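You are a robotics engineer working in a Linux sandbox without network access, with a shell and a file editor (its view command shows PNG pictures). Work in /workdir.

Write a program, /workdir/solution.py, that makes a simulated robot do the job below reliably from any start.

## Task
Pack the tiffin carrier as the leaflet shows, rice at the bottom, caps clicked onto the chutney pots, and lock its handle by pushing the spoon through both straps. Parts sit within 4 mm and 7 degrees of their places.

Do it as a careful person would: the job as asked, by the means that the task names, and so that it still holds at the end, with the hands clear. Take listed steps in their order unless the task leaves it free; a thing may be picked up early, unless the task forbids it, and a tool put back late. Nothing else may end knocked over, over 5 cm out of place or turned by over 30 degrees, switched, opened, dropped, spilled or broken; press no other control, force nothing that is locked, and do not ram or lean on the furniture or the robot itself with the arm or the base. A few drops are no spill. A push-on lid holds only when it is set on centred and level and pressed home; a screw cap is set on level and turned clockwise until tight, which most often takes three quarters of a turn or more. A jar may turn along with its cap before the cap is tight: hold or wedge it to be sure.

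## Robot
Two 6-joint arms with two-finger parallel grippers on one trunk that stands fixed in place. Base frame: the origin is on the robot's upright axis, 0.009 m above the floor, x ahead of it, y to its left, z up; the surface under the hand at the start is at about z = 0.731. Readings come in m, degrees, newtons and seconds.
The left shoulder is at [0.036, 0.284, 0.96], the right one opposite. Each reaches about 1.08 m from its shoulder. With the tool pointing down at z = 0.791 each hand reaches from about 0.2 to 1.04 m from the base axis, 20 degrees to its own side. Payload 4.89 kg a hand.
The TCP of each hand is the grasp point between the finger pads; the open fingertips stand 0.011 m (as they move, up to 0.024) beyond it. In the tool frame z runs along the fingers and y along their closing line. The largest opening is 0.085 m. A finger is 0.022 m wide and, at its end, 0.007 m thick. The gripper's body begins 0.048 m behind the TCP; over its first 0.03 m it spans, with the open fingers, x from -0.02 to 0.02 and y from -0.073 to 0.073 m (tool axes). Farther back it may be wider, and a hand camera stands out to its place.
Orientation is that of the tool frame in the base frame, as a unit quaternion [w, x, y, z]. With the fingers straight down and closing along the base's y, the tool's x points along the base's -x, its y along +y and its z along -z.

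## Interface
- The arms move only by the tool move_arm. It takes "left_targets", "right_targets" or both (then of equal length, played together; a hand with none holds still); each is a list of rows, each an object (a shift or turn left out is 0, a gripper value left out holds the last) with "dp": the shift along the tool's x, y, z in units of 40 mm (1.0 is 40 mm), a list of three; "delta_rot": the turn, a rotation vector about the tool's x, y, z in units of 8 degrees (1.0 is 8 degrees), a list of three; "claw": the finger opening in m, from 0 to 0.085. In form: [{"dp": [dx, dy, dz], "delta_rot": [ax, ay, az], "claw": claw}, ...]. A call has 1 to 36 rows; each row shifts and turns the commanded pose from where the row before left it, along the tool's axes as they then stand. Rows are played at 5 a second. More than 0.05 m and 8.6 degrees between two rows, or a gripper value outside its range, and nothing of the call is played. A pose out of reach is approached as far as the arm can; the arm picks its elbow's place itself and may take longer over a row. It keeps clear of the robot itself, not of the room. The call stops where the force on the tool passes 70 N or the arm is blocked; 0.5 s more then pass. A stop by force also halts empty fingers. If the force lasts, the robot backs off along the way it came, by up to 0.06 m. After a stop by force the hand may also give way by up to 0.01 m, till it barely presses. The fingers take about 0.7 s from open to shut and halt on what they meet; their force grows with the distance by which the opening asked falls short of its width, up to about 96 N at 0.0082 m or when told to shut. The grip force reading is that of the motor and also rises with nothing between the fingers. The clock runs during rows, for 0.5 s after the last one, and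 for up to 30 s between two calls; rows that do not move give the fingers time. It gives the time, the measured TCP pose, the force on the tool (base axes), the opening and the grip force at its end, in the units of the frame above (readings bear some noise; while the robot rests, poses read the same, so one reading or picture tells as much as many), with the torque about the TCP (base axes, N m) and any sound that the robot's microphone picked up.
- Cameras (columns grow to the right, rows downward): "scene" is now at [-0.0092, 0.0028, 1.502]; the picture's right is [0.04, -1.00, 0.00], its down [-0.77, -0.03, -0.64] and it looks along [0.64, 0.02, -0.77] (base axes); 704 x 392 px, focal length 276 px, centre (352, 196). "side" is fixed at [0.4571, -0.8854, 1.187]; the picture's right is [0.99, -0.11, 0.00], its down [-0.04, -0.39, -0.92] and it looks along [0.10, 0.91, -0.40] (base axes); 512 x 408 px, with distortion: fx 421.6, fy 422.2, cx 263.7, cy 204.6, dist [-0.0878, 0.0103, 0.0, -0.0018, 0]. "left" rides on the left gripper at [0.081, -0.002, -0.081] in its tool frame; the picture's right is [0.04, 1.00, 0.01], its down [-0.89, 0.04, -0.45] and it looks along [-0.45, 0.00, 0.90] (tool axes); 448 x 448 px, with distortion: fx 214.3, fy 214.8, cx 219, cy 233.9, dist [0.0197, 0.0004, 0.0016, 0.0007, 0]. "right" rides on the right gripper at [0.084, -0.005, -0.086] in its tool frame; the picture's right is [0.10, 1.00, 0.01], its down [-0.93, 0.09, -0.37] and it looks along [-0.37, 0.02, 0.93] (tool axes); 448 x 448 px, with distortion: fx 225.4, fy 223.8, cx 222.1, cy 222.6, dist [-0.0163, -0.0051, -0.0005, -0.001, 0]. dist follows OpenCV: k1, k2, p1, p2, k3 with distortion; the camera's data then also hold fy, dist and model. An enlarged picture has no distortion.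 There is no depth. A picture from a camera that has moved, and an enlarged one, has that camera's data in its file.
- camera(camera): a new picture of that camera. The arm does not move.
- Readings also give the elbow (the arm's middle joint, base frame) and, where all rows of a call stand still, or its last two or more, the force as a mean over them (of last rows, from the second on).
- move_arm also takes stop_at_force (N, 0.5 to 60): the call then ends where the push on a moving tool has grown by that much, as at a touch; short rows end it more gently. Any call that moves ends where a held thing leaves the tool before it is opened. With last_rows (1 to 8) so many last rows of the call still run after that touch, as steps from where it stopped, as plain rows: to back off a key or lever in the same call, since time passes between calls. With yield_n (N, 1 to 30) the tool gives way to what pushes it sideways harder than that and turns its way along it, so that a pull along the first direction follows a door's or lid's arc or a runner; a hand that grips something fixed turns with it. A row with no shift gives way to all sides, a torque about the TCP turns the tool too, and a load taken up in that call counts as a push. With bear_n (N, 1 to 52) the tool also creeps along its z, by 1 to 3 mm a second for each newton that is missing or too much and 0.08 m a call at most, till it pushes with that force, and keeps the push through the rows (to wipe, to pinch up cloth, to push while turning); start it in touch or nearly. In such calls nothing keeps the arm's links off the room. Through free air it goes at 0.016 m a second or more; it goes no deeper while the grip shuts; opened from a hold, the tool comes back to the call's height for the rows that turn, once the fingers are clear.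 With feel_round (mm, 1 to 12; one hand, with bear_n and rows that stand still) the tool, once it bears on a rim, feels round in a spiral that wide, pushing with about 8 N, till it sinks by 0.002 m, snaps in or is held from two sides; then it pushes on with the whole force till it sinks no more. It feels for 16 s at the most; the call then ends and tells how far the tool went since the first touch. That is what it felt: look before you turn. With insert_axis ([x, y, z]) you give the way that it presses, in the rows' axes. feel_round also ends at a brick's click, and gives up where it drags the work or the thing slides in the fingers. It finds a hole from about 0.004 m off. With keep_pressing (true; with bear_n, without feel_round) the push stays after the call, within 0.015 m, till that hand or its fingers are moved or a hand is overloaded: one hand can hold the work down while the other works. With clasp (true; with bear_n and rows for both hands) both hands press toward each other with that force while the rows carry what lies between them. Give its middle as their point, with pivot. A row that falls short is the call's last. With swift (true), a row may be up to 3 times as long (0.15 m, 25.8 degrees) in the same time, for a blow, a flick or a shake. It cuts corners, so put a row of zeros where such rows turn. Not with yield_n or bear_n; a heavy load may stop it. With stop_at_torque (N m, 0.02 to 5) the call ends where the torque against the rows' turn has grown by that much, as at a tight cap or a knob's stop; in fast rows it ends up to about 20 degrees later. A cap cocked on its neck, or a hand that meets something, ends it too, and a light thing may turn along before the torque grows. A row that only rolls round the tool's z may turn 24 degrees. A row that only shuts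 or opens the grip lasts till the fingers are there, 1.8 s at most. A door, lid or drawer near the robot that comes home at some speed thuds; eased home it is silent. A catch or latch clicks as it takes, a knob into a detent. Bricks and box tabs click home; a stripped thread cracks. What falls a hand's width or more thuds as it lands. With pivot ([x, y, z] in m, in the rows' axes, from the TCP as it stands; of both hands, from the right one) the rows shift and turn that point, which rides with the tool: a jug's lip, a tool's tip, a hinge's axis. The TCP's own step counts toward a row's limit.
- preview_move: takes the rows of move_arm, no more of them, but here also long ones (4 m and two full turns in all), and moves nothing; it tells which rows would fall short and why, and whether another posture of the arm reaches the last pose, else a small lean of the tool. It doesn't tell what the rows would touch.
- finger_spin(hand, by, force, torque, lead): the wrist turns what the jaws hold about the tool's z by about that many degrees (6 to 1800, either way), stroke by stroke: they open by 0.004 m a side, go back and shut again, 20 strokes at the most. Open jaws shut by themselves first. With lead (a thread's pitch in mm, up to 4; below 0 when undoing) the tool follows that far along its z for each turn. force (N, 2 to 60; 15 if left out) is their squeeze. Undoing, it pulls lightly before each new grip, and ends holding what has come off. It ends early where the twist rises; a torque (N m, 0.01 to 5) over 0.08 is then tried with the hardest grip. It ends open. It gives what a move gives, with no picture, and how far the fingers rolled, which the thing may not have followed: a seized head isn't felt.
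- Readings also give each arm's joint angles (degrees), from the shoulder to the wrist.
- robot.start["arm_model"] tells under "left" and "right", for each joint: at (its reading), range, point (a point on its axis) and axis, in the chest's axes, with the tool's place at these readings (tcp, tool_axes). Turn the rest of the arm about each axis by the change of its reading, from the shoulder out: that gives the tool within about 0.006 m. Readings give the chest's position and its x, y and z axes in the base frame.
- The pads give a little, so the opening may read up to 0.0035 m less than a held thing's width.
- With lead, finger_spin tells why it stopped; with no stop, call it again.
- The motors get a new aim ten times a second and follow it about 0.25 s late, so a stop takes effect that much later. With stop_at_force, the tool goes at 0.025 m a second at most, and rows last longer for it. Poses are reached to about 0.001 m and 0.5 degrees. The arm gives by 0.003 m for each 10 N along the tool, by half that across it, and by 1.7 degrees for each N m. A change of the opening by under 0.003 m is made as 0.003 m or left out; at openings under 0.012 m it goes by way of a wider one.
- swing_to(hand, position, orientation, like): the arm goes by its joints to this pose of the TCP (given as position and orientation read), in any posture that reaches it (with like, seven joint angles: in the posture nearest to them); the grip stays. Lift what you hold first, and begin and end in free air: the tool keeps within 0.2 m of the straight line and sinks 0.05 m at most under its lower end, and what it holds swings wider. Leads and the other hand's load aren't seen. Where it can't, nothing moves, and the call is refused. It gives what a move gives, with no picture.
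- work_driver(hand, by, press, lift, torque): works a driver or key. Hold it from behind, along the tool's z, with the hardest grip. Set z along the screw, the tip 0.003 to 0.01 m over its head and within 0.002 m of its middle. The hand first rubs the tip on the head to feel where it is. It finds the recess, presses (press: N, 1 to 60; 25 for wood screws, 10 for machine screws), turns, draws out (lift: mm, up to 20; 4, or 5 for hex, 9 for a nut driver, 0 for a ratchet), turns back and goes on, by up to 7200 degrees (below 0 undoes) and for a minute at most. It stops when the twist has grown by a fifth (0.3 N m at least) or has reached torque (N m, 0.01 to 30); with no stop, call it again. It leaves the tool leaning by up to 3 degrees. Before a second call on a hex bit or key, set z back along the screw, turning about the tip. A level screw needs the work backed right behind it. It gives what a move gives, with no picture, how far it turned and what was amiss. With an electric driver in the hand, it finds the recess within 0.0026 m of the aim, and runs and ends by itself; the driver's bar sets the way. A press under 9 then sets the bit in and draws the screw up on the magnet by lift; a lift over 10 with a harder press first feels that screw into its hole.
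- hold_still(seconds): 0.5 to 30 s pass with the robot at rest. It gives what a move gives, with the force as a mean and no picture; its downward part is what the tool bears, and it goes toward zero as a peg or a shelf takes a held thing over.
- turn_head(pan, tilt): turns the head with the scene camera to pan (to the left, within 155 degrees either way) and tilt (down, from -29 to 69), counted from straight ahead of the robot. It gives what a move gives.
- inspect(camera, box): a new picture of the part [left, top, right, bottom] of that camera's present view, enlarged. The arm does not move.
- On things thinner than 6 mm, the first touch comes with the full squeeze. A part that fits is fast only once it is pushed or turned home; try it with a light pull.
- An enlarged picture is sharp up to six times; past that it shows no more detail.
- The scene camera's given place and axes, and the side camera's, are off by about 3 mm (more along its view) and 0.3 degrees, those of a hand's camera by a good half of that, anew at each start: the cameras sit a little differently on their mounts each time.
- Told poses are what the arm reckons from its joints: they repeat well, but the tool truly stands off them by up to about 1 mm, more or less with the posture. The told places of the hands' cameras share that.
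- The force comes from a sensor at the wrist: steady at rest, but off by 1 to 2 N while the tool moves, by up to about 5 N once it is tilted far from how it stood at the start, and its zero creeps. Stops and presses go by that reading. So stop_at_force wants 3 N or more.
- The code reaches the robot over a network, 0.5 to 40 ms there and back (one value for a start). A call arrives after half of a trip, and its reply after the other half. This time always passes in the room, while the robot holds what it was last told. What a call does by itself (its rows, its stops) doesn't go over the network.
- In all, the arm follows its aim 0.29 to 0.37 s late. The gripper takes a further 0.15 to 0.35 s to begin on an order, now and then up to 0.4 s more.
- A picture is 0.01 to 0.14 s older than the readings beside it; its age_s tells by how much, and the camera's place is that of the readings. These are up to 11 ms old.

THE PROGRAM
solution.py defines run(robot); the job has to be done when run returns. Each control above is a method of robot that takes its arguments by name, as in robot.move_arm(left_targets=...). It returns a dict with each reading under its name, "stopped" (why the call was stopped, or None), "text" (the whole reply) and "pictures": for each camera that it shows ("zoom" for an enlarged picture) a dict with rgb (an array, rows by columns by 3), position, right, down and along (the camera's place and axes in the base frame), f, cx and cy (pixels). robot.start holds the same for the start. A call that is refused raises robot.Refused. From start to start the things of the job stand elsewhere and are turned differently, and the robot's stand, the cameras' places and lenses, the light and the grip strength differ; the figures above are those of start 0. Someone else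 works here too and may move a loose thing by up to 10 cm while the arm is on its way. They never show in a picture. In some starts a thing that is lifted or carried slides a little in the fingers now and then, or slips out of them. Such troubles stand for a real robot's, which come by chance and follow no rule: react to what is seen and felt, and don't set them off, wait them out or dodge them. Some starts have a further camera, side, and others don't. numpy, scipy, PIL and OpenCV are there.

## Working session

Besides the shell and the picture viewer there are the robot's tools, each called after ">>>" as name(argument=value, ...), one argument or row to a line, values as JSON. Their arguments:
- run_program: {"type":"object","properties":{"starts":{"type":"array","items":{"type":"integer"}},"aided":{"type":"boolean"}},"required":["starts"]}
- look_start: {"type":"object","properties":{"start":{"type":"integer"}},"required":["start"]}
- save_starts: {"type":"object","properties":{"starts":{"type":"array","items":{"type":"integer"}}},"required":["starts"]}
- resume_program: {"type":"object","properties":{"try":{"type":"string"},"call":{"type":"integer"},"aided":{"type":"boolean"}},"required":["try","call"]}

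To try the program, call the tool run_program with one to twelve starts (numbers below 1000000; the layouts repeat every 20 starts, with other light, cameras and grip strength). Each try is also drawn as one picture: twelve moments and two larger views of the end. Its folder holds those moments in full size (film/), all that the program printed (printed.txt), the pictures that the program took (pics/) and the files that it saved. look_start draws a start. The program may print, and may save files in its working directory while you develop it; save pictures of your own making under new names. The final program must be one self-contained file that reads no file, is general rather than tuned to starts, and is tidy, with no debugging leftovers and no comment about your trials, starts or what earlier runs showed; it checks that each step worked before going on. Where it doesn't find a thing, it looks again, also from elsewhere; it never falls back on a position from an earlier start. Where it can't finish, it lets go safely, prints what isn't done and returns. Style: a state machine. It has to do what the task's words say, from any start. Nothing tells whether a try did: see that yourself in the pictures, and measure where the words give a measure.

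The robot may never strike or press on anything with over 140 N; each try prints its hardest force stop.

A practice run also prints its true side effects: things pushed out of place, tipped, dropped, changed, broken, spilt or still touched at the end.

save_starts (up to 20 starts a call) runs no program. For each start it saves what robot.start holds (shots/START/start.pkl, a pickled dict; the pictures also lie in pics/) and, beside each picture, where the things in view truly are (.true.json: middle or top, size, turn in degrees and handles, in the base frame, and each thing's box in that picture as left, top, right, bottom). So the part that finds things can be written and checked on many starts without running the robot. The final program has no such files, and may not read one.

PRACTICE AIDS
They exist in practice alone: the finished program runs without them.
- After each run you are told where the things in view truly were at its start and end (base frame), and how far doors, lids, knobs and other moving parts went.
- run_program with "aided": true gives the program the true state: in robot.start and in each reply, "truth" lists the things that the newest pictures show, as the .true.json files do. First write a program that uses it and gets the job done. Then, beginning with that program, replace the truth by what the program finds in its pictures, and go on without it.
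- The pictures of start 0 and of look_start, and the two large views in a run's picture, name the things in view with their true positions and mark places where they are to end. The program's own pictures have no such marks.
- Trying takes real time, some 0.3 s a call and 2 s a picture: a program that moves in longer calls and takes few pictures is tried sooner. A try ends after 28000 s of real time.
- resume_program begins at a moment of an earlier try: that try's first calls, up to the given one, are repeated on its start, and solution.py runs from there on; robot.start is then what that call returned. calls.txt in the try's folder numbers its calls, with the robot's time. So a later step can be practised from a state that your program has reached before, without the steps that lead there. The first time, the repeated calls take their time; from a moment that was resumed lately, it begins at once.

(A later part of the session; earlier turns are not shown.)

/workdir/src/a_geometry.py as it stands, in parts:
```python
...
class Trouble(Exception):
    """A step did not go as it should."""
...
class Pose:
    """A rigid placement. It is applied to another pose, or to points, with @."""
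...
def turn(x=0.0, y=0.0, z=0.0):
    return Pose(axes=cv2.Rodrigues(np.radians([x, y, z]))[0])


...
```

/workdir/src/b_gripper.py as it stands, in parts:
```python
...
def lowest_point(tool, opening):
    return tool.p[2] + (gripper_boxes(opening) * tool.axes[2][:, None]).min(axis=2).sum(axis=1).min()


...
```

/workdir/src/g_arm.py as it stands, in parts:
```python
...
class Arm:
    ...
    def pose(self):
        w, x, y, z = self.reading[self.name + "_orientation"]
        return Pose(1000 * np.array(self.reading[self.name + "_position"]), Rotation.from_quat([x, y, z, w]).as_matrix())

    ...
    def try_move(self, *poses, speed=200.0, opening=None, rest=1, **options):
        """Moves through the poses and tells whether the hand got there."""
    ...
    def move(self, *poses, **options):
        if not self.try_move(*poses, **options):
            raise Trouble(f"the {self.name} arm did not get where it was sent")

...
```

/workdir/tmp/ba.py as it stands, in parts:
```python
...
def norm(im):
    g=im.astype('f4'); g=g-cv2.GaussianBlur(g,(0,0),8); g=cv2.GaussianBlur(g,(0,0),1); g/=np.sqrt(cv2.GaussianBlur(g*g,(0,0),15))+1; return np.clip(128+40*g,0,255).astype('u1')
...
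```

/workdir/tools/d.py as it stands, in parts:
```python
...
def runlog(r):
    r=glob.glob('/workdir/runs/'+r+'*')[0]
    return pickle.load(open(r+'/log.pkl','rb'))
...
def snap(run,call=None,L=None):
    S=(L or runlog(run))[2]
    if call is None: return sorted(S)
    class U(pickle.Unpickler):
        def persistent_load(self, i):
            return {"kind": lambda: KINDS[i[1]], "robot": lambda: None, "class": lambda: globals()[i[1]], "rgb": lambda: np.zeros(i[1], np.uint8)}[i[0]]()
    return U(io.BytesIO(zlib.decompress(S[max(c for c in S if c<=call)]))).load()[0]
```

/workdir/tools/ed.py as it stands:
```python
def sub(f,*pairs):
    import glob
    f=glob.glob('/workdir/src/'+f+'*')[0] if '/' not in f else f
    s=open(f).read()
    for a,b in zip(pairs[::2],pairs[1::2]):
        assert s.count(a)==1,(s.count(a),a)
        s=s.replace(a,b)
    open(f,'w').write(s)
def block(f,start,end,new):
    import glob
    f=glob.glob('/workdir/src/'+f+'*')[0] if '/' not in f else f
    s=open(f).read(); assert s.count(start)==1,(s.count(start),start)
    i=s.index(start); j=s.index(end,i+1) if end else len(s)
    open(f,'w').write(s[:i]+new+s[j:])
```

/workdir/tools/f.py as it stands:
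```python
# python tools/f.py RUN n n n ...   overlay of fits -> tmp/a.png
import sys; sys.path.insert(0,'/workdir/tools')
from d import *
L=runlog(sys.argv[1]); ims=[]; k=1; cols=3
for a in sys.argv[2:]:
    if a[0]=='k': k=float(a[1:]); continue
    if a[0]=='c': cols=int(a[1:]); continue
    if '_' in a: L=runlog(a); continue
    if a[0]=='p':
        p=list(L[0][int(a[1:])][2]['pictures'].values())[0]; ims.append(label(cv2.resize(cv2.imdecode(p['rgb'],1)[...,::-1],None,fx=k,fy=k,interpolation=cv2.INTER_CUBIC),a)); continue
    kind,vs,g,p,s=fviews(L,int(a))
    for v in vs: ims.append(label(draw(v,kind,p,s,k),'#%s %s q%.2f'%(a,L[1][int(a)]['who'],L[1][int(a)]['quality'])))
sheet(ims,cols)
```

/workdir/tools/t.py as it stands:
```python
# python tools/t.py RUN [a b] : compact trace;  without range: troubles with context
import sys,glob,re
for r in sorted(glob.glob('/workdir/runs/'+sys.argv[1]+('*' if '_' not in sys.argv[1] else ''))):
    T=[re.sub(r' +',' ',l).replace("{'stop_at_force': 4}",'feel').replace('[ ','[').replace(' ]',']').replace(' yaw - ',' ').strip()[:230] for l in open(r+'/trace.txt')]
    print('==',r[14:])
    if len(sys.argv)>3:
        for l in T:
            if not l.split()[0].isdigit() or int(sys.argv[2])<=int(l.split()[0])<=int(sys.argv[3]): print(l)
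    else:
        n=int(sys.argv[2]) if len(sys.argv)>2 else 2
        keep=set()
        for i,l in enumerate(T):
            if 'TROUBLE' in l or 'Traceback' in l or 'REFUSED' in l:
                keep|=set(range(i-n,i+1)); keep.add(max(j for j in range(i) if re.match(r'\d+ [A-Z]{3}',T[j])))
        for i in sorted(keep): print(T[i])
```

View /workdir/runs/024_start8/film.png

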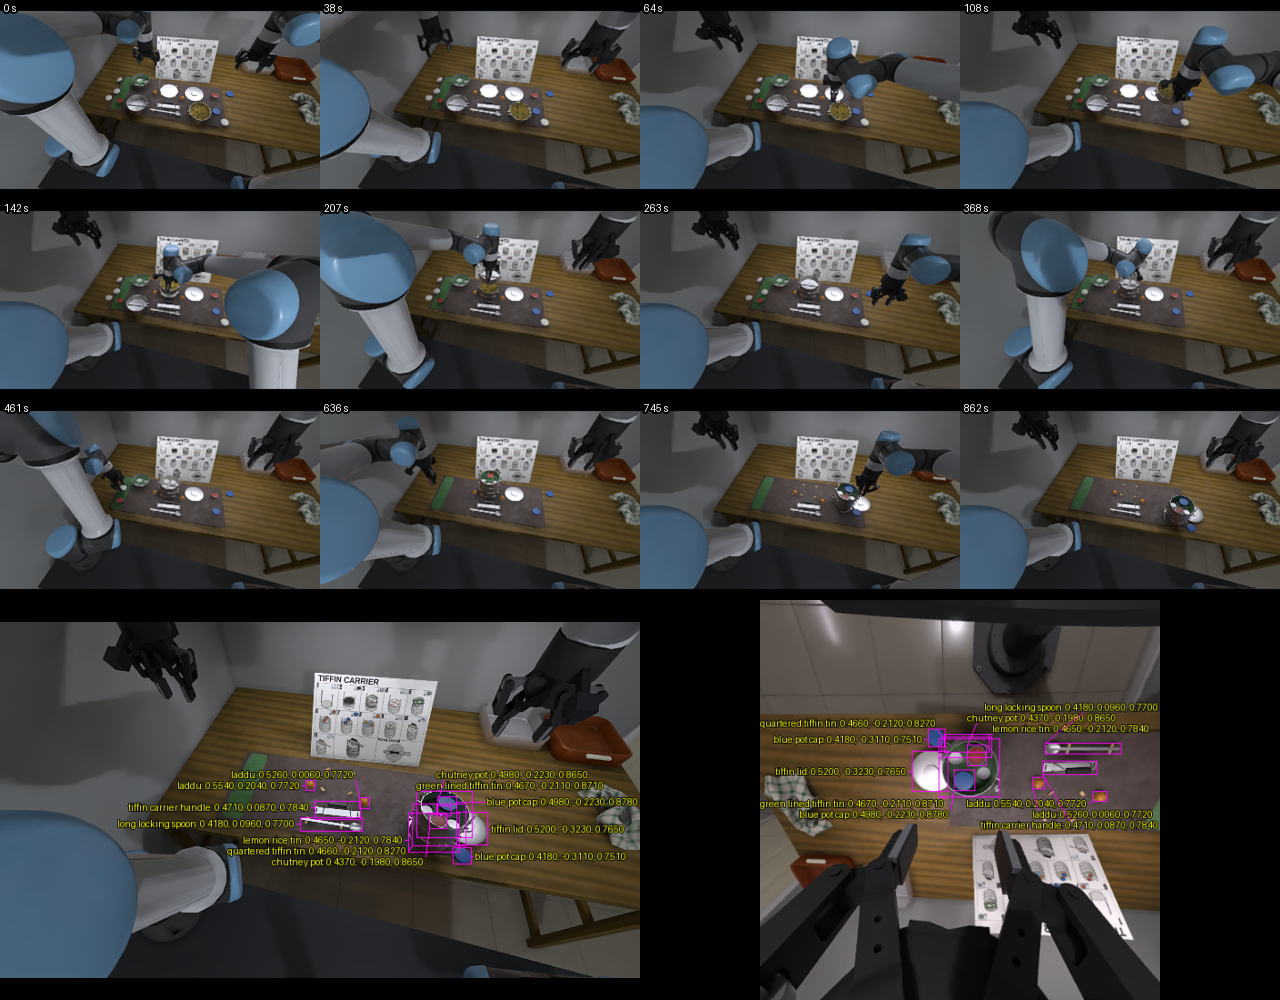

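```bash
cd /workdir && python - <<'E'
import sys; sys.path.insert(0,'tools')
from d import *
L=runlog('024_start8')
for i in list(range(381,396))+list(range(444,450)):
    n,kw,r=L[0][i]
    if n!='move_arm': continue
    w,x,y,z=r['right_orientation']; T=Pose(1000*np.array(r['right_position']),Rotation.from_quat([x,y,z,w]).as_matrix())
    print(i,len(kw.get('right_targets',[])),T.p,'yaw %.0f pitch %.1f roll %.1f'%((T@turn(y=180)).yaw,*np.degrees(np.arcsin(T.axes[2,:2]))),'low %.0f'%lowest_point(T,12),r['right_force'],r['right_gripper_width'],r['right_grip_force'],(r['stopped'] or '')[:90])
P=snap('024_start8',389,L); print(P.bench.safe_height,P.bench.frame.pose.p,P.bench.scale,P.bench.board.p)
E
python tools/f.py 024_start8 p391 p393 p402 c3
```

```text
382 11 [636.8 117.3 970.9] yaw 3 pitch -0.2 roll -0.0 low 946 [-0.6, 0.3, 0.3] 0.0124 0.1 
383 5 [637.1 117.4 931.3] yaw 3 pitch -0.2 roll -0.0 low 907 [-0.4, 0.3, 0.5] 0.0124 0.1 
384 19 [637.1 117.3 909. ] yaw 3 pitch -0.2 roll -0.0 low 884 [-0.8, 0.9, 1.2] 0.0124 0.1 stopped in row 18 (right hand): the force on the tool changed by as much as was asked; the
385 10 [637.4 118.  908.7] yaw 3 pitch -0.6 roll 0.1 low 884 [-1.4, -0.7, 20.6] 0.0124 0.3 
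386 10 [637.9 118.2 908.5] yaw 3 pitch -0.7 roll 0.1 low 884 [-3.9, -3.0, 35.5] 0.0128 2.6 
387 10 [638.5 118.1 907.2] yaw 3 pitch -0.9 roll 0.2 low 882 [-5.6, -4.8, 52.0] 0.0128 4.7 
388 4 [636.2 117.3 907.8] yaw 3 pitch -0.7 roll 0.2 low 883 [0.6, 1.1, 9.7] 0.0124 0.7 
389 3 [635.7 116.9 943.2] yaw 3 pitch -0.3 roll 0.1 low 919 [-0.4, 0.4, -0.3] 0.0124 0.1 
390 21 [ 511.7 -190.9  947.9] yaw 139 pitch -6.2 roll 6.1 low 921 [-0.3, 1.8, -0.4] 0.0124 0.7 
392 20 [ 513.2 -185.1  947. ] yaw 18 pitch -5.0 roll -8.8 low 920 [-0.8, 0.8, -0.7] 0.0124 0.2 
394 7 [ 440.2 -229.1 1169.2] yaw 0 pitch -0.1 roll 0.1 low 1145 [-0.2, 0.5, 0.0] 0.0124 0.2 
445 21 [ 455.8 -237.2  952.7] yaw 136 pitch -6.3 roll 5.4 low 926 [1.5, 3.6, 13.4] 0.0137 4.8 
447 20 [ 456.3 -233.4  954.3] yaw 62 pitch -4.6 roll -4.1 low 928 [-0.6, 0.3, 0.2] 0.0105 0.0 stopped in row 12 (right hand): the held thing left the tool; the commanded pose is now th
448 12 [ 466.9 -228.8  974.5] yaw 122 pitch -4.9 roll 8.9 low 947 [-0.8, -0.2, 0.7] 0.0105 0.1 
946.7496830830149 [604.7  112.04 755.63] 1.0145809120442975 [604.53 112.29 756.99]
```

View /workdir/tmp/a.png

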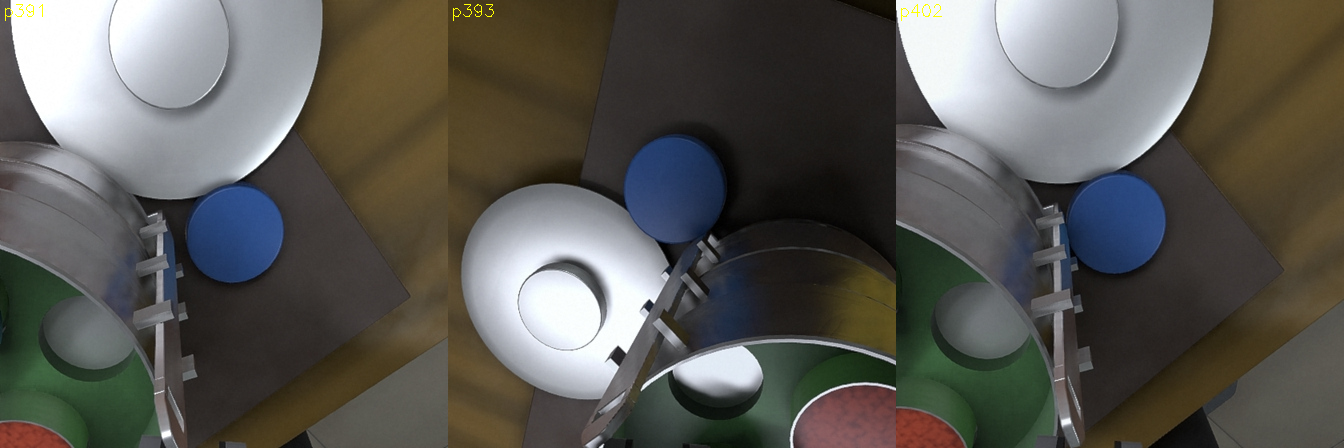

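```bash
cd /workdir && python - <<'E'
import sys; sys.path.insert(0,'tools')
from ed import *
block('g_','    def move(self','    def settle','''    def move(self, *poses, **options):
        """Moves through the poses into free air, and makes sure by the reading that the hand is there."""
        for way in (poses, poses[-1:], poses[-1:]):
            if not self.try_move(*way, **options):
                break
            if np.linalg.norm(self.pose.p - self.goal.p) < 4:
                return
            self.goal = Pose(self.pose.p, self.goal.axes)
        raise Trouble(f"the {self.name} arm did not get where it was sent")

''')
E
python tools/t.py 024_start9 52 120 | cut -c1-200 | grep -v "RECOVER\|SEARCH" | head -60
```

```text
== 024_start9
53 #2 calibrate frame q 0.59 [803.8 -40.1 752.2] d [-8.1 -0.8 2.] yaw 84.4 tilt 0.0
55 LOOK rice tin right
60 #3 look rice tin q 0.79 [668.5 201.1 751.] d [1.5 1. -1.3] yaw 58.1 tilt 0.0 | err [0.5 1.1 -0.] yaw 0.1 tilt* 0
60 PLAN rice tin
60 cost 0.15 [611.5 236.6 812.7] yaw -122 pitch -0.0 roll 0.0 way [0. 0. 45.] cpu 0.1
60 TAKE rice tin left
63 #4 take rice tin q 0.91 [668.7 201.8 751.4] d [0.2 0.7 0.4] yaw 57.9 tilt 0.0 | err [0.7 1.8 0.4] yaw -0.1 tilt* 0
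65 l feel [611.7 237.1 812.6] F [0.6, 0.1, 0.4] w 14.0 g 0.1
66 l claw 0.0 [611.8 237. 812.6] F [0.7, -0.5, 0.6] w 4.0 g 28.5
67 l {'stop_at_force': 9} [611.4 236.8 857.9] F [0.0, -0.2, -2.6] w 4.0 g 29.0
68 #5 measure_load rice tin q 0.85 [666.8 202.9 795.1] d [-1.6 1.2 -1.3] yaw 58.2 tilt 0.7 | err [1.1 1.8 0.1] yaw 0.2 tilt* 1
69 AIM rice tin
73 #6 remeasure frame q 0.77 [803.8 -40.1 752.] d [0. -0.1 -0.2] yaw 84.4 tilt 0.0
74 #7 measure_load rice tin q 0.86 [778.2 -93. 966.8] d [-0.2 -0.2 -0.2] yaw 84.5 tilt 0.3 | err [1.2 1.9 0.8] yaw 0.5 tilt* 1
74 cost 0.06 [738.5 -33.9 815.6] yaw -96 pitch -0.2 roll 0.6 way [0. 0. 189.2] cpu 0.4
74 PLACE rice tin
81 l feel [738.4 -33.8 821.4] F [0.1, -0.4, -0.9] w 4.0 g 28.6 TOUCH
82 l feel [738.3 -33.7 821.4] F [0.2, 0.0, -1.4] w 4.0 g 29.0 TOUCH
84 #8 measure_load rice tin q 0.76 [802.2 -40. 760.3] d [-1.9 -0.8 -2.1] yaw 84.2 tilt 1.9 | err [-0.2 1.5 4.2] yaw 0.2 tilt* 1
84 !! TROUBLE it has slid in the fingers
86 AIM rice tin
90 #9 remeasure frame q 0.76 [803.8 -40.1 752.2] d [-0.1 0.1 0.2] yaw 84.4 tilt 0.0
91 #10 measure_load rice tin q 0.76 [769.5 -94.5 966.3] d [-0.9 0. -1.1] yaw 84.4 tilt 0.7 | err [-0.3 1.6 4.3] yaw 0.4 tilt* 2
91 cost 0.06 [738.7 -34.4 816.6] yaw -96 pitch 1.5 roll 2.8 way [0. 0. 189.] cpu 0.4
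91 PLACE rice tin
98 l feel [738.3 -34.8 824.2] F [0.2, 0.4, -1.2] w 4.0 g 28.9 TOUCH
99 l feel [738.3 -34.8 824.1] F [0.1, 0.0, -1.0] w 4.0 g 28.6 TOUCH
101 #11 measure_load rice tin q 0.70 [801.9 -39.1 761.2] d [-2.2 -0.5 -2.6] yaw 84.2 tilt 2.1 | err [-1.2 1.2 5.2] yaw 0.2 tilt* 1
101 !! TROUBLE it has slid in the fingers
103 AIM rice tin
107 #12 remeasure frame q 0.61 [803. -39.8 751.6] d [-0.3 0.3 -0.7] yaw 84.5 tilt 0.0
108 #13 measure_load rice tin q 0.39 [751.2 -94.5 966.9] d [-0.3 -1.6 0.1] yaw 77.3 tilt 0.5 | err [4.2 -1.3 19.9] yaw -7.7 tilt* 12
108 cost 0.06 [738. -34.6 816.5] yaw -96 pitch 2.5 roll 4.6 way [0. 0. 189.6] cpu 0.4
108 PLACE rice tin
109 l [738.7 -34.6 1029.4] F [-0.1, -0.1, -0.5] w 0.0 g 24.8 stopped in row 4 (left hand): the held thing left the tool; the commanded pose is now the measured one ['heard: thud']
109 !! TROUBLE the left arm did not get where it was sent
110 l claw 13.7 [738.7 -34.6 1029.4] F [0.1, -0.1, -0.7] w 14.0 g 0.0
110 LOOK rice tin left
115 #14 look rice tin q 0.16 [794.6 -31.4 755.1] d [-9.1 8.9 -0.] yaw 17.7 tilt 0.0 | err [52.6 5.6 -2.9] yaw -25.3 tilt* 0
115 #15 look handle q 0.37 [691.6 10.4 788.8] d [23.3 -21.7 36.5] yaw 103.3 tilt 2.7 | err [31.7 -29.6 38.2] yaw 2.3 tilt* 0
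115 #16 look laddu q 0.69 [705.7 -126.2 749.7] d [-2.8 -1. -2.6] yaw 0.0 tilt 0.0 | err [-1.3 -1.2 -1.3] tilt* 0
115 !! TROUBLE it isn't where it was last seen
```

```bash
cd /workdir && python tools/t.py 024_start2 145 185 | cut -c1-200 | grep -v "RECOVER\|SEARCH" | head -24; cat tools/s.py; python tools/s.py '02[14]*'
```

```text
== 024_start2
147 l feel [649.9 -54.3 832.5] F [-0.6, -0.4, -0.4] w 43.5 g 4.4
148 l claw 46.8 [649.9 -54.3 832.6] F [-0.5, -0.3, 0.0] w 47.3 g 0.1
150 CHECK idli 1
154 #26 remeasure quartered tin q 0.65 [631.8 -32.4 792.2] d [-0.4 0.1 0.8] yaw 86.0 tilt 0.0 | err [-0.2 0.6 0.2] yaw 0.0 tilt* 0
154 #27 remeasure straps q 0.95 [631.4 -30.6 745.9] d [-0.4 1.8 -0.3] yaw 86.4 tilt 0.0
154 #28 check idli q 0.70 [653.9 -58.8 796.7] d [-1.8 1. 0.] yaw -49.0 tilt 0.0 | err [-0.1 0.2 1.2] tilt* 0
154 LOOK idli 2 left
158 #29 look idli q 0.78 [634.7 368.7 735.4] d [10.4 7.4 -11.3] yaw 0.0 tilt 0.0 | err [-0.3 -0.3 0.9] tilt* 0
158 #30 look idli q 0.80 [727.2 317.5 746.3] d [1.2 1.4 -0.3] yaw 0.0 tilt 0.0 | err [0.2 -0.5 0.8] tilt* 0
158 PLAN idli 2
158 cost 0.98 [634.7 362.8 761.3] yaw -90 pitch 22.0 roll 0.0 way [0. 0. 45.] cpu 1.8
158 TAKE idli 2 left
161 #31 take idli q 0.95 [634.6 369. 735.7] d [-0.2 0.3 0.3] yaw 0.0 tilt 0.0 | err [-0.4 0. 1.2] tilt* 0
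163 l feel [635.3 363. 762.1] F [0.0, -0.2, 0.0] w 56.0 g 0.0
164 l claw 47.0 [635.3 363. 762.1] F [-0.1, -0.3, 0.0] w 47.3 g 0.5
165 l claw 43.3 [635.3 363. 762.3] F [-0.1, -0.1, 0.4] w 44.0 g 3.9
166 l {'stop_at_force': 5} [635.7 362.9 806.4] F [0.2, 0.2, -0.5] w 44.0 g 4.0
167 #32 measure_load idli q 0.84 [635.5 369.7 779.7] d [-0.2 0.8 -0.1] yaw -0.1 tilt 0.0 | err [-0.5 0.7 1.2] tilt* 0
168 AIM idli 2
169 l [621.6 60.3 965.8] F [-0.4, 0.6, -0.5] w 43.2 g 0.0 stopped in row 12 (left hand): the held thing left the tool; the commanded pose is now the measured one ['heard: thud, thud']
169 !! TROUBLE the left arm did not get where it was sent
169 cost 0.81 [654.2 -13.2 832.7] yaw -139 pitch 21.9 roll -0.0 way [0. 0. 49.8] cpu 0.2
170 l claw 46.8 [621.5 60.5 965.7] F [-0.1, 0.3, -0.3] w 47.3 g 0.4
# python tools/s.py RUNGLOB : slides in hand, and end errors of checks by truth
import sys; sys.path.insert(0,'/workdir/tools')
from d import *
for r in sorted(glob.glob('/workdir/runs/'+sys.argv[1]+'*')):
    L=pickle.load(open(r+'/log.pkl','rb'))
    for n,F in enumerate(L[1]):
        if F['who']=='measure_load':
            tool=Pose(*F['views'][0][2])@shift(z=18); m=tool.inverse()@Pose(*F['pose'])@Pose(*F['guess']).inverse()@tool
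            if np.linalg.norm(m.p)>2 or np.linalg.norm(m.rotation)>2.5: print(r[14:],'#%d'%n,F['views'][0][0],F['kind'],'q%.2f'%F['quality'],m.p.round(1),m.rotation.round(1))
021_start2 #22 136 idli q0.87 [-2.  -0.2  1.6] [-0.  0.  0.]
021_start2 #33 173 idli q0.90 [-1.6 -0.2  1.8] [ 0. -0.  0.]
021_start2 #42 206 idli q0.96 [-1.1  0.   2. ] [ 0. -0.  0.]
021_start3 #21 135 idli q0.93 [-1.2  0.1  1.7] [-0. -0. -0.]
021_start3 #43 204 idli q0.91 [-1.5 -0.1  1.6] [ 0. -0. -0.]
021_start4 #44 206 idli q0.91 [-0.5  0.1  4.7] [-0.  0.  0.]
021_start4 #51 235 idli q0.79 [-2.7 -0.3 -1.4] [0. 0. 0.]
021_start4 #71 303 pot q0.75 [-1.7  0.   1.2] [-0.1 -1.7 -0. ]
021_start4 #115 467 laddu q0.88 [-3.  -0.4  3.4] [-0. -0. -0.]
021_start4 #152 619 spoon q0.61 [ 3.3  0.8 -1.2] [-0.  -0.2  0.2]
021_start4 #153 626 spoon q0.00 [-32.7  -1.2 -24.3] [ 0.  -0.6 -0. ]
021_start4 #154 630 spoon q0.00 [-32.7  -1.2 -24.3] [ 0.  -0.6 -0. ]
021_start4 #155 634 spoon q0.00 [-32.7  -1.2 -24.3] [ 0.  -0.6 -0. ]
021_start4 #156 638 spoon q0.00 [-32.7  -1.1 -24.3] [-0.  -0.6  0. ]
021_start4 #157 642 spoon q0.00 [-32.7  -1.2 -24.3] [ 0.1 -0.5 -0.1]
021_start4 #158 646 spoon q0.00 [-32.7  -1.2 -24.3] [-0.  -0.5 -0. ]
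021_start4 #159 650 spoon q0.00 [-32.7  -1.2 -24.3] [ 0.  -0.6 -0. ]
021_start4 #160 654 spoon q0.00 [-32.7  -1.2 -24.3] [ 0.1 -0.6  0. ]
021_start4 #161 658 spoon q0.00 [-32.7  -1.2 -24.3] [ 0.  -0.6 -0. ]
021_start4 #162 662 spoon q0.00 [-32.7  -1.2 -24.3] [-0.  -0.6  0. ]
021_start4 #163 666 spoon q0.00 [-32.7  -1.2 -24.3] [ 0.  -0.6 -0. ]
021_start4 #164 670 spoon q0.00 [-32.7  -1.1 -24.3] [-0.  -0.6  0.1]
021_start4 #165 674 spoon q0.00 [-32.7  -1.2 -24.3] [ 0.  -0.6 -0. ]
021_start4 #166 677 spoon q0.04 [-68.9  -3.  -47.9] [-0.3 -0.7  0.4]
021_start4 #167 684 spoon q0.00 [-32.7  -1.2 -24.3] [-0.  -0.6  0. ]
021_start4 #168 688 spoon q0.00 [-32.7  -1.2 -24.3] [ 0.1 -0.6 -0. ]
021_start4 #169 692 spoon q0.00 [-32.7  -1.2 -24.3] [ 0.  -0.6 -0. ]
021_start4 #170 696 spoon q0.00 [-32.7  -1.2 -24.3] [ 0.1 -0.6 -0.1]
021_start4 #171 700 spoon q0.00 [-32.7  -1.2 -24.3] [ 0.  -0.6  0. ]
021_start4 #172 704 spoon q0.00 [-32.7  -1.2 -24.3] [ 0.  -0.6 -0. ]
021_start4 #173 708 spoon q0.00 [-32.7  -1.2 -24.3] [ 0.  -0.6 -0. ]
021_start4 #174 712 spoon q0.00 [-32.7  -1.2 -24.3] [ 0.  -0.6 -0. ]
021_start4 #175 716 spoon q0.00 [-32.7  -1.1 -24.3] [-0.1 -0.6  0. ]
021_start4 #176 720 spoon q0.01 [-32.7  -1.2 -24.3] [ 0.2 -0.6 -0.2]
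021_start4 #177 724 spoon q0.01 [-32.7  -1.2 -24.3] [-0.  -0.6 -0. ]
021_start4 #178 728 spoon q0.00 [-32.7  -1.2 -24.3] [ 0.1 -0.6 -0.1]
021_start4 #179 732 spoon q0.00 [-32.7  -1.2 -24.3] [ 0.  -0.6 -0. ]
021_start4 #180 735 spoon q0.03 [-32.7  -1.1 -24.3] [-0.3 -0.6  0.5]
021_start4 #181 742 spoon q0.00 [-32.7  -1.2 -24.3] [ 0.  -0.6 -0. ]
021_start4 #182 746 spoon q0.00 [-32.7  -1.2 -24.3] [ 0.  -0.6 -0. ]
021_start4 #183 750 spoon q0.00 [-32.7  -1.2 -24.3] [ 0.  -0.6 -0. ]
021_start4 #184 754 spoon q0.00 [-32.7  -1.2 -24.3] [-0.  -0.6 -0. ]
021_start4 #185 758 spoon q0.00 [-32.7  -1.2 -24.3] [ 0.  -0.6 -0. ]
021_start4 #186 762 spoon q0.00 [-32.7  -1.2 -24.3] [ 0.  -0.6 -0. ]
021_start4 #187 766 spoon q0.00 [-32.7  -1.2 -24.3] [ 0.  -0.6 -0. ]
021_start4 #188 770 spoon q0.00 [-32.7  -1.2 -24.3] [ 0.  -0.6 -0. ]
021_start4 #189 774 spoon q0.00 [-32.7  -1.2 -24.3] [ 0.  -0.6 -0. ]
021_start4 #190 778 spoon q0.00 [-32.7  -1.2 -24.3] [ 0.  -0.6 -0. ]
021_start4 #191 782 spoon q0.00 [-32.7  -1.2 -24.3] [ 0.  -0.6 -0. ]
021_start4 #192 786 spoon q0.00 [-32.7  -1.2 -24.3] [ 0.  -0.6 -0. ]
021_start4 #193 790 spoon q0.00 [-32.7  -1.2 -24.3] [ 0.  -0.7 -0. ]
021_start4 #194 793 spoon q0.01 [-32.8  -1.2 -24.3] [ 0.2 -0.4 -0.1]
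021_start4 #195 800 spoon q0.00 [-32.7  -1.2 -24.3] [ 0.  -0.6 -0. ]
021_start4 #196 804 spoon q0.00 [-32.7  -1.2 -24.3] [ 0.  -0.7 -0. ]
021_start4 #197 808 spoon q0.00 [-32.7  -1.2 -24.3] [ 0.  -0.6 -0. ]
021_start4 #198 812 spoon q0.00 [-32.7  -1.2 -24.3] [ 0.  -0.7 -0. ]
021_start4 #199 816 spoon q0.00 [-32.7  -1.2 -24.3] [-0.  -0.6 -0. ]
021_start4 #200 820 spoon q0.00 [-32.7  -1.2 -24.3] [ 0.  -0.7 -0. ]
021_start4 #201 824 spoon q0.01 [-32.7  -1.2 -24.3] [ 0.1 -0.7 -0.1]
021_start4 #202 828 spoon q0.00 [-32.7  -1.2 -24.3] [ 0.  -0.7 -0.1]
021_start4 #203 832 spoon q0.00 [-32.7  -1.2 -24.3] [ 0.  -0.7 -0. ]
021_start4 #204 836 spoon q0.00 [-32.7  -1.2 -24.3] [ 0.  -0.7 -0. ]
021_start4 #205 840 spoon q0.00 [-32.7  -1.2 -24.3] [-0.  -0.7 -0. ]
021_start4 #206 844 spoon q0.00 [-32.7  -1.2 -24.3] [-0.  -0.7  0. ]
021_start4 #207 848 spoon q0.00 [-32.7  -1.2 -24.3] [ 0.  -0.7 -0. ]
021_start4 #208 851 spoon q0.06 [-69.3  -3.6 -47.8] [-0.7 -0.8  1. ]
021_start4 #209 858 spoon q0.00 [-32.7  -1.2 -24.3] [-0.  -0.7 -0. ]
021_start4 #210 862 spoon q0.00 [-32.7  -1.2 -24.3] [ 0.  -0.7 -0. ]
021_start4 #211 866 spoon q0.00 [-32.7  -1.1 -24.3] [-0.1 -0.7  0.1]
021_start4 #212 870 spoon q0.01 [-32.7  -1.2 -24.3] [ 0.  -0.7 -0. ]
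021_start4 #213 874 spoon q0.01 [-32.7  -1.2 -24.3] [ 0.1 -0.7 -0.1]
021_start4 #214 878 spoon q0.00 [-32.7  -1.2 -24.3] [ 0.  -0.7  0. ]
021_start4 #215 882 spoon q0.00 [-32.7  -1.2 -24.3] [ 0.  -0.7 -0. ]
021_start4 #216 886 spoon q0.00 [-32.7  -1.2 -24.3] [ 0.  -0.7 -0. ]
021_start4 #217 890 spoon q0.00 [-32.7  -1.2 -24.3] [ 0.1 -0.7 -0.1]
021_start4 #218 894 spoon q0.00 [-32.7  -1.2 -24.3] [ 0.  -0.7 -0. ]
021_start4 #219 898 spoon q0.00 [-32.7  -1.2 -24.3] [ 0.  -0.7 -0. ]
021_start4 #220 902 spoon q0.00 [-32.7  -1.2 -24.3] [-0.  -0.7 -0. ]
021_start4 #221 906 spoon q0.01 [-32.7  -1.2 -24.3] [ 0.  -0.7 -0. ]
024_start3 #102 429 laddu q0.89 [-2.8  0.2  3.6] [-0.  0. -0.]
024_start3 #113 463 laddu q0.84 [-2. -0.  4.] [ 0. -0.  0.]
024_start3 #136 556 spoon q0.95 [-0.9 -0.3  3.7] [0.2 0.6 0.1]
024_start5 #126 511 lid q0.46 [1.3 0.5 5.6] [-0.4 -0.4 -0. ]
024_start5 #174 735 spoon q0.45 [0.4 0.3 0.3] [ 0.8  7.  -1. ]
024_start5 #176 742 spoon q0.84 [-1.6 -0.6 -1.3] [-1.   1.9  1.3]
024_start5 #178 755 spoon q0.68 [-1.   0.1 -0.6] [-0.4  5.3  0.4]
024_start5 #179 758 spoon q0.63 [ 0.  -0.1  0. ] [-0.4  6.1  0.9]
024_start9 #13 108 rice tin q0.39 [6.4 0.1 0.4] [-0.5 -0.9  6.9]
```

```bash
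cd /workdir && python tools/t.py 024_start6 140 250 | cut -c1-180 | grep -v "RECOVER\|SEARCH\|remeasure\|PLAN\|AIM\|PLACE" | awk '$1<160||$1>190' | head -52
```

```text
== 024_start6
140 #26 measure_load idli q 0.93 [703. 110.1 957.1] d [-0.2 0.2 0.] yaw -15.1 tilt 12.1 | err [0.4 -0.3 0.9] tilt* 12
140 cost 0.61 [730.7 3.4 844.4] yaw 135 pitch 24.1 roll 0.0 way [-7.6 7.6 50.3] cpu 0.4
145 l feel [730.5 3.5 844.5] F [0.5, -0.1, -0.3] w 45.5 g 3.0
146 l claw 48.4 [730.5 3.5 844.6] F [0.4, 0.1, 0.1] w 48.8 g 0.0
148 CHECK idli 1
152 #29 check idli q 0.68 [734.6 2. 807.8] d [-1.2 3.6 -0.2] yaw -41.8 tilt 25.4 | err [-1.2 -0.6 -2.2] tilt* 0
152 !! TROUBLE it doesn't sit right
152 LOOK idli 1 left
157 #30 look idli q 0.77 [737.6 -1.7 809.8] d [2.9 -3.7 1.7] yaw -43.7 tilt 4.9 | err [-0.3 -0. 0.7] tilt* 0
157 LOOK idli 2 right
191 #40 check idli q 0.71 [735.4 54.6 808.6] d [-0.9 2.6 0.] yaw 45.0 tilt 0.0 | err [-0.6 -0.4 -0.4] tilt* 0
191 LOOK idli 3 left
195 #41 look idli q 0.93 [772. 425.4 749.3] d [0.4 0.1 -0.7] yaw 4.6 tilt 17.5 | err [0.3 -1.3 0.8] tilt* 18
195 cost 1.45 [767.9 428.1 775.1] yaw -113 pitch 7.8 roll 10.5 way [0. 0. 45.] cpu 1.6
195 TAKE idli 3 left
198 #42 take idli q 0.98 [771.3 426.2 748.9] d [-0.6 0.8 -0.3] yaw 4.6 tilt 17.5 | err [-0.3 -0.5 0.4] tilt* 18
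200 l feel [766.9 428.7 775.] F [0.1, 0.0, 0.1] w 57.3 g 0.0
201 l claw 48.6 [766.9 428.7 775.] F [-0.1, 0.0, 0.2] w 48.5 g 0.0
202 l claw 44.9 [766.7 428.7 774.6] F [0.3, 0.0, 0.1] w 45.2 g 0.1 stopped in row 3 (left hand): the held thing left the tool; the commanded pose is now the measured one
203 l claw 48.6 [766.7 428.8 774.6] F [0.2, 0.3, 0.3] w 49.3 g 0.0
204 l claw 44.5 [766.7 428.8 774.6] F [0.4, 0.3, 0.1] w 44.0 g 0.0
205 l claw 48.6 [766.7 428.7 774.6] F [0.3, 0.2, 0.1] w 49.3 g 0.1
206 l claw 44.1 [766.7 428.7 774.6] F [0.4, 0.4, 0.2] w 44.5 g 0.4
207 l claw 48.6 [766.7 428.7 774.6] F [0.4, 0.2, 0.1] w 48.5 g 0.1
208 l claw 43.7 [766.8 428.7 774.7] F [0.4, 0.2, 0.3] w 44.5 g 0.2
209 l claw 57.3 [766.7 428.7 774.6] F [0.1, 0.4, 0.2] w 57.3 g 0.1
209 !! TROUBLE the fingers didn't get hold of it
211 LOOK idli 3 left
215 #43 look idli q 0.97 [630.1 426. 749.1] d [3.8 -3.2 -7.5] yaw -3.9 tilt 16.8 | err [-0. -1.9 0.6] tilt* 18
215 cost 1.44 [629.3 428. 775.3] yaw -94 pitch 5.3 roll 2.1 way [0. 0. 45.] cpu 1.5
215 TAKE idli 3 left
218 #44 take idli q 0.98 [629.6 426.7 749.] d [-0.5 0.8 -0.1] yaw -3.9 tilt 16.8 | err [-0.5 -1.1 0.5] tilt* 18
220 l feel [629.1 428.8 775.] F [0.2, -0.1, 0.0] w 57.3 g 0.2
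221 l claw 48.6 [629.1 428.8 775.] F [0.1, -0.1, -0.1] w 48.5 g 0.1
222 l claw 44.9 [629.2 428.7 774.9] F [0.0, 0.2, -0.2] w 45.2 g 0.1 stopped in row 3 (left hand): the held thing left the tool; the commanded pose is now the measured one
223 l claw 48.6 [629.2 428.8 774.9] F [0.1, 0.0, -0.1] w 48.0 g 0.2
224 l claw 44.5 [629.2 428.8 774.9] F [0.3, 0.1, 0.0] w 44.5 g 0.3
225 l claw 48.6 [629.2 428.8 774.9] F [0.0, 0.3, -0.1] w 48.5 g 0.1
226 l claw 44.1 [629.2 428.8 774.9] F [0.0, 0.1, -0.1] w 44.5 g 0.0
227 l claw 48.6 [629.2 428.8 774.9] F [-0.1, 0.2, 0.0] w 48.5 g 0.1
228 l claw 43.7 [629.2 428.8 774.9] F [0.0, 0.0, -0.1] w 44.5 g 0.0
229 l claw 57.3 [629.2 428.8 774.9] F [0.5, 0.0, -0.1] w 57.3 g 0.1
229 !! TROUBLE the fingers didn't get hold of it
231 LOOK idli 3 left
235 #45 look idli q 0.74 [772.6 432.7 743.2] d [1.2 6.5 -5.8] yaw 2.6 tilt 12.8 | err [1.2 -2.1 -2.1] tilt* 0
235 cost 1.46 [776.1 431.3 768.] yaw 93 pitch 1.9 roll 7.9 way [0. 0. 45.] cpu 1.4
235 TAKE idli 3 left
238 #46 take idli q 0.50 [772.5 433.5 743.6] d [-0.1 0.8 0.4] yaw 2.6 tilt 12.8 | err [1.1 -1.3 -1.7] tilt* 0
240 l feel [776.4 432.2 769.] F [-0.8, -0.4, 1.1] w 57.3 g 0.1
241 l claw 48.6 [776.4 432.1 770.1] F [-0.1, -0.1, 1.9] w 48.5 g 0.8
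242 l claw 44.9 [776.7 432.2 770.3] F [-0.2, -0.3, 2.1] w 45.5 g 0.6
```

```bash
cd /workdir && python tools/t.py 024_start7 0 600 | cut -c1-180 | grep -v "RECOVER\|SEARCH\|remeasure\|PLAN\|AIM\|PLACE" | awk '/LOOK laddu 1/{on=1} on' | head -46
```

```text
418 LOOK laddu 1 right
422 #99 look spoon q 0.54 [506.8 -36.2 789.2] d [11.8 -0.2 40.8] yaw -84.7 tilt 7.9 | err [19.5 -1.4 31.2] yaw -2.7 tilt* 0
422 #100 look handle q 0.70 [534.8 -25.9 747.1] d [1. 0.6 -1.3] yaw 108.1 tilt 0.0 | err [0.8 1.1 0.6] yaw -0.9 tilt* 0
422 #101 look laddu q 0.75 [610.3 -113.3 745.] d [0.4 0.1 -3.4] yaw 0.0 tilt 0.0 | err [0.3 -0.3 -2.] tilt* 0
422 cost 1.40 [606.2 -115.6 774.5] yaw 30 pitch -20.0 roll 0.0 way [0. 0. 45.] cpu 3.6
422 TAKE laddu 1 right
425 #102 take laddu q 0.87 [611.3 -112.9 746.3] d [1. 0.3 1.3] yaw 0.0 tilt 0.0 | err [1.3 0.1 -0.7] tilt* 0
427 r feel [607.9 -115.6 775.9] F [0.9, -1.2, 1.0] w 44.0 g 0.4
428 r claw 36.3 [607.8 -115.6 776.] F [0.6, -1.3, 0.9] w 35.9 g 0.2
429 r claw 32.7 [607.8 -115.6 775.4] F [0.8, -1.5, 0.6] w 32.7 g 0.1 stopped in row 3 (right hand): the held thing left the tool; the commanded pose is now the measured one
430 r claw 35.9 [607.7 -115.6 775.4] F [0.5, -1.5, 0.7] w 35.9 g 0.2
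431 r claw 32.3 [607.7 -115.6 775.4] F [0.4, -1.5, 0.5] w 32.1 g 0.1
432 r claw 35.5 [607.7 -115.6 775.4] F [0.5, -1.5, 0.6] w 35.9 g 0.1
433 r claw 31.9 [607.7 -115.6 775.4] F [0.6, -1.5, 0.9] w 32.1 g 0.0
434 r claw 35.1 [607.7 -115.6 775.4] F [0.7, -1.6, 0.3] w 35.1 g 0.1
435 r claw 31.5 [607.7 -115.6 775.4] F [0.5, -1.6, 0.7] w 32.1 g 0.0
436 r claw 43.7 [607.7 -115.6 775.4] F [0.4, -1.6, 0.6] w 44.0 g 0.1
436 !! TROUBLE the fingers didn't get hold of it
438 LOOK laddu 1 right
443 #103 look spoon q 0.63 [506.6 -35.9 791.6] d [-0.2 0.3 2.4] yaw -80.7 tilt 6.6 | err [19.3 -0.9 33.6] yaw 1.3 tilt* 0
443 #104 look handle q 0.88 [533.4 -27.1 748.8] d [-1.4 -1.2 1.7] yaw 108.8 tilt 4.0 | err [1.2 1. 2.2] yaw -0.2 tilt* 0
443 #105 look laddu q 0.89 [583.9 75.7 747.5] d [-0.4 1.1 1.1] yaw 0.0 tilt 0.0 | err [-0.1 -0.3 0.5] tilt* 0
443 cost 1.30 [583.9 75.7 777.9] yaw -90 pitch -0.0 roll 0.0 way [0. 0. 45.] cpu 4.2
443 TAKE laddu 1 left
446 #106 take laddu q 0.93 [583.8 75.7 747.9] d [-0.1 0. 0.3] yaw 0.0 tilt 0.0 | err [-0.2 -0.3 0.9] tilt* 0
448 l feel [583.4 75.6 778.5] F [0.3, 0.3, 0.4] w 43.5 g 0.1
449 l claw 36.3 [583.4 75.6 778.5] F [0.1, 0.4, 0.5] w 36.7 g 0.5
450 l claw 32.7 [583.4 75.6 778.6] F [0.3, 0.2, 0.7] w 33.5 g 2.8
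451 l claw 35.9 [583.4 75.6 778.6] F [0.2, 0.4, 0.6] w 35.9 g 0.1
452 l claw 32.3 [583.5 75.6 778.] F [0.0, 0.6, 0.5] w 33.2 g 4.3
453 l {'stop_at_force': 5} [583.5 75.8 823.] F [-0.5, 0.5, -1.0] w 33.2 g 4.0
454 #107 measure_load laddu q 0.88 [583.2 75.7 793.] d [-0.4 -0.2 0.1] yaw 0.3 tilt 0.2 | err [0.2 -0.3 1.] tilt* 0
460 #110 measure_load laddu q 0.94 [628.6 -95.3 973.8] d [-0.3 -0.1 0.1] yaw 2.6 tilt 0.1 | err [-0.4 -0.3 0.8] tilt* 0
460 cost 1.17 [679.7 18.9 882.4] yaw -88 pitch 0.0 roll 0.0 way [0. 0. 53.5] cpu 0.3
465 l feel [680.3 18.2 882.8] F [-0.4, -0.2, 0.3] w 33.2 g 3.8
466 l claw 35.9 [680.3 18.2 882.8] F [-0.5, 0.2, 0.6] w 36.5 g 0.0
468 CHECK laddu 1
472 #113 check laddu q 0.73 [680.6 19. 847.8] d [1.6 0.6 -0.] yaw 92.5 tilt 0.0 | err [0.6 -0. 0.8] tilt* 0
472 LOOK laddu 2 left
477 #114 look spoon q 0.07 [524.6 -33.8 799.4] d [18. 2.2 7.8] yaw -73.8 tilt 0.0 | err [37.6 1.2 41.4] yaw 8.2 tilt* 0
477 #115 look handle q 0.71 [534.9 -25.9 747.1] d [1.5 1.2 -1.7] yaw 108.4 tilt 0.0 | err [0.9 1.1 0.6] yaw -0.6 tilt* 0
477 #116 look laddu q 0.33 [610.5 -113.4 739.5] d [-0.8 -0.5 -6.8] yaw 0.0 tilt 0.0 | err [0.5 0.6 -7.5] tilt* 0
477 !! TROUBLE it isn't where it was last seen
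484 parts 4
484 LOOK laddu 2 right
488 #117 look spoon q 0.07 [524.6 -32.2 805.2] d [18. 3.8 13.6] yaw -75.9 tilt 0.0 | err [37.6 2.8 47.2] yaw 6.1 tilt* 0
```

```bash
cd /workdir && python tools/t.py 024_start6 242 352 | cut -c1-180 | grep -v "RECOVER\|SEARCH\|remeasure\|PLAN\|AIM\|PLACE\|claw 48.6\|claw 57\|TAKE\|LOOK\|TROUBLE\|claw 44.[15]" | head -32; python - <<'E'
import sys; sys.path.insert(0,'tools')
from d import *
L=runlog('024_start7')
for i in (428,429,430): print(L[0][i][2]['time_s'],L[0][i][2]['right_torque'])
print(L[0][429][2]['text'][:300])
E
python tools/f.py 024_start7 102 116 024_start6 29 42 45 c4 k0.75
```

```text
== 024_start6
242 l claw 44.9 [776.7 432.2 770.3] F [-0.2, -0.3, 2.1] w 45.5 g 0.6
248 l claw 43.7 [776.4 432. 770.2] F [0.7, 0.0, 3.2] w 44.5 g 1.3
255 #47 look idli q 0.74 [631.8 426.9 746.] d [2.2 0.2 -3.] yaw -6.3 tilt 18.4 | err [-0.5 -1.5 -2.6] tilt* 18
255 cost 1.75 [623.7 428.5 774.] yaw -108 pitch 12.9 roll 16.3 way [0. 0. 45.] cpu 0.7
258 #48 take idli q 0.59 [631.6 426.5 746.1] d [-0.3 -0.4 0.2] yaw -6.3 tilt 18.4 | err [-0.7 -1.9 -2.5] tilt* 18
260 l feel [623.7 428.1 774.9] F [0.3, 0.6, 0.3] w 57.5 g 0.4 TOUCH
262 l claw 44.9 [623.6 428. 775.3] F [0.5, 0.3, 0.2] w 44.5 g 0.1
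268 l claw 43.7 [623.6 428. 775.2] F [0.9, 0.7, 0.1] w 43.5 g 0.0
275 #49 look idli q 0.61 [775.6 431.2 744.7] d [3.1 -2.3 1.1] yaw 2.6 tilt 0.0 | err [0.6 -1.8 -0.3] tilt* 0
275 cost 1.33 [775.8 425.6 770.5] yaw -87 pitch 22.0 roll 0.0 way [0. 0. 45.] cpu 2.0
278 #50 take idli q 0.59 [774. 432.6 744.1] d [-1.6 1.4 -0.6] yaw 2.6 tilt 0.0 | err [-1. -0.4 -0.9] tilt* 0
280 l feel [774.6 426.6 769.5] F [-0.1, -0.1, -0.1] w 57.5 g 0.0
282 l claw 44.9 [774.6 426.6 769.5] F [-0.3, 0.0, 0.0] w 44.7 g 0.5
288 l claw 43.7 [774.6 426.5 769.6] F [0.1, 0.1, 0.1] w 44.5 g 1.5
295 #51 look idli q 0.75 [634.2 432. 742.9] d [2.6 5.6 -3.2] yaw -2.6 tilt 12.3 | err [-1.1 -1.4 -2.3] tilt* 0
295 cost 1.67 [628.2 430.7 770.4] yaw -91 pitch 9.2 roll 12.1 way [0. 0. 45.] cpu 0.9
298 #52 take idli q 0.61 [633.6 432.2 742.7] d [-0.6 0.2 -0.2] yaw -2.6 tilt 12.3 | err [-1.7 -1.2 -2.6] tilt* 0
300 l feel [628. 430.2 772.3] F [0.4, 0.9, 0.6] w 58.0 g 0.1 TOUCH
302 l claw 44.9 [627.7 430. 773.] F [-0.2, 0.5, 3.6] w 45.2 g 1.0
308 l claw 43.7 [627.9 429.9 773.2] F [0.0, 0.4, -0.2] w 43.5 g 0.8
315 #53 look idli q 0.63 [775.7 430.8 744.2] d [1.7 -1.8 0.1] yaw 2.6 tilt 0.0 | err [0.7 -2.2 -0.8] tilt* 0
315 cost 1.55 [775.9 425.2 769.9] yaw -87 pitch 22.0 roll 0.0 way [0. 0. 45.] cpu 1.8
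318 #54 take idli q 0.56 [775.1 431.7 744.3] d [-0.6 0.8 0.1] yaw 2.6 tilt 0.0 | err [0.1 -1.3 -0.7] tilt* 0
320 l feel [775.7 426. 770.] F [0.0, 0.4, 0.2] w 57.5 g 0.1
322 l claw 44.9 [775.7 426. 770.] F [0.4, 0.2, 0.5] w 44.7 g 1.2
328 l claw 43.7 [775.7 426. 770.] F [0.0, 0.2, 0.1] w 44.0 g 1.5
335 #55 look idli q 0.75 [633.3 431.7 743.3] d [-0.2 -0.5 0.6] yaw 0.4 tilt 11.9 | err [-0.8 -1.7 -2.] tilt* 0
335 cost 2.09 [627.6 427.6 771.7] yaw -87 pitch 18.4 roll 11.5 way [0. 0. 45.] cpu 0.8
338 #56 take idli q 0.58 [633. 432.3 743.1] d [-0.3 0.6 -0.2] yaw 0.4 tilt 11.9 | err [-1.2 -1.2 -2.1] tilt* 0
340 l feel [627.9 428.1 772.9] F [0.3, 0.5, 1.0] w 58.0 g 0.1 TOUCH
342 l claw 44.9 [627.4 427.6 773.6] F [-0.4, 0.2, 3.5] w 45.2 g 1.0
833.1 [0.16, 0.11, 0.09]
834.9 [0.17, 0.1, 0.11]
836.1 [0.17, 0.08, 0.11]
time_s: 834.9
left_position: [0.4087, 0.2991, 1.1832]
left_orientation: [0.001, 0.0, 1.0, 0.0]
left_force: [-0.1, -0.2, -0.3]
left_mean force: [-0.06, 0.06, -0.31]
left_torque: [0.03, -0.02, 0.01]
left_gripper_width: 0.0497
left_grip_force: 0.1
left_joint angles: [-2.2, -19.7, 0.0, 100.2, 80.6, 90.0
```

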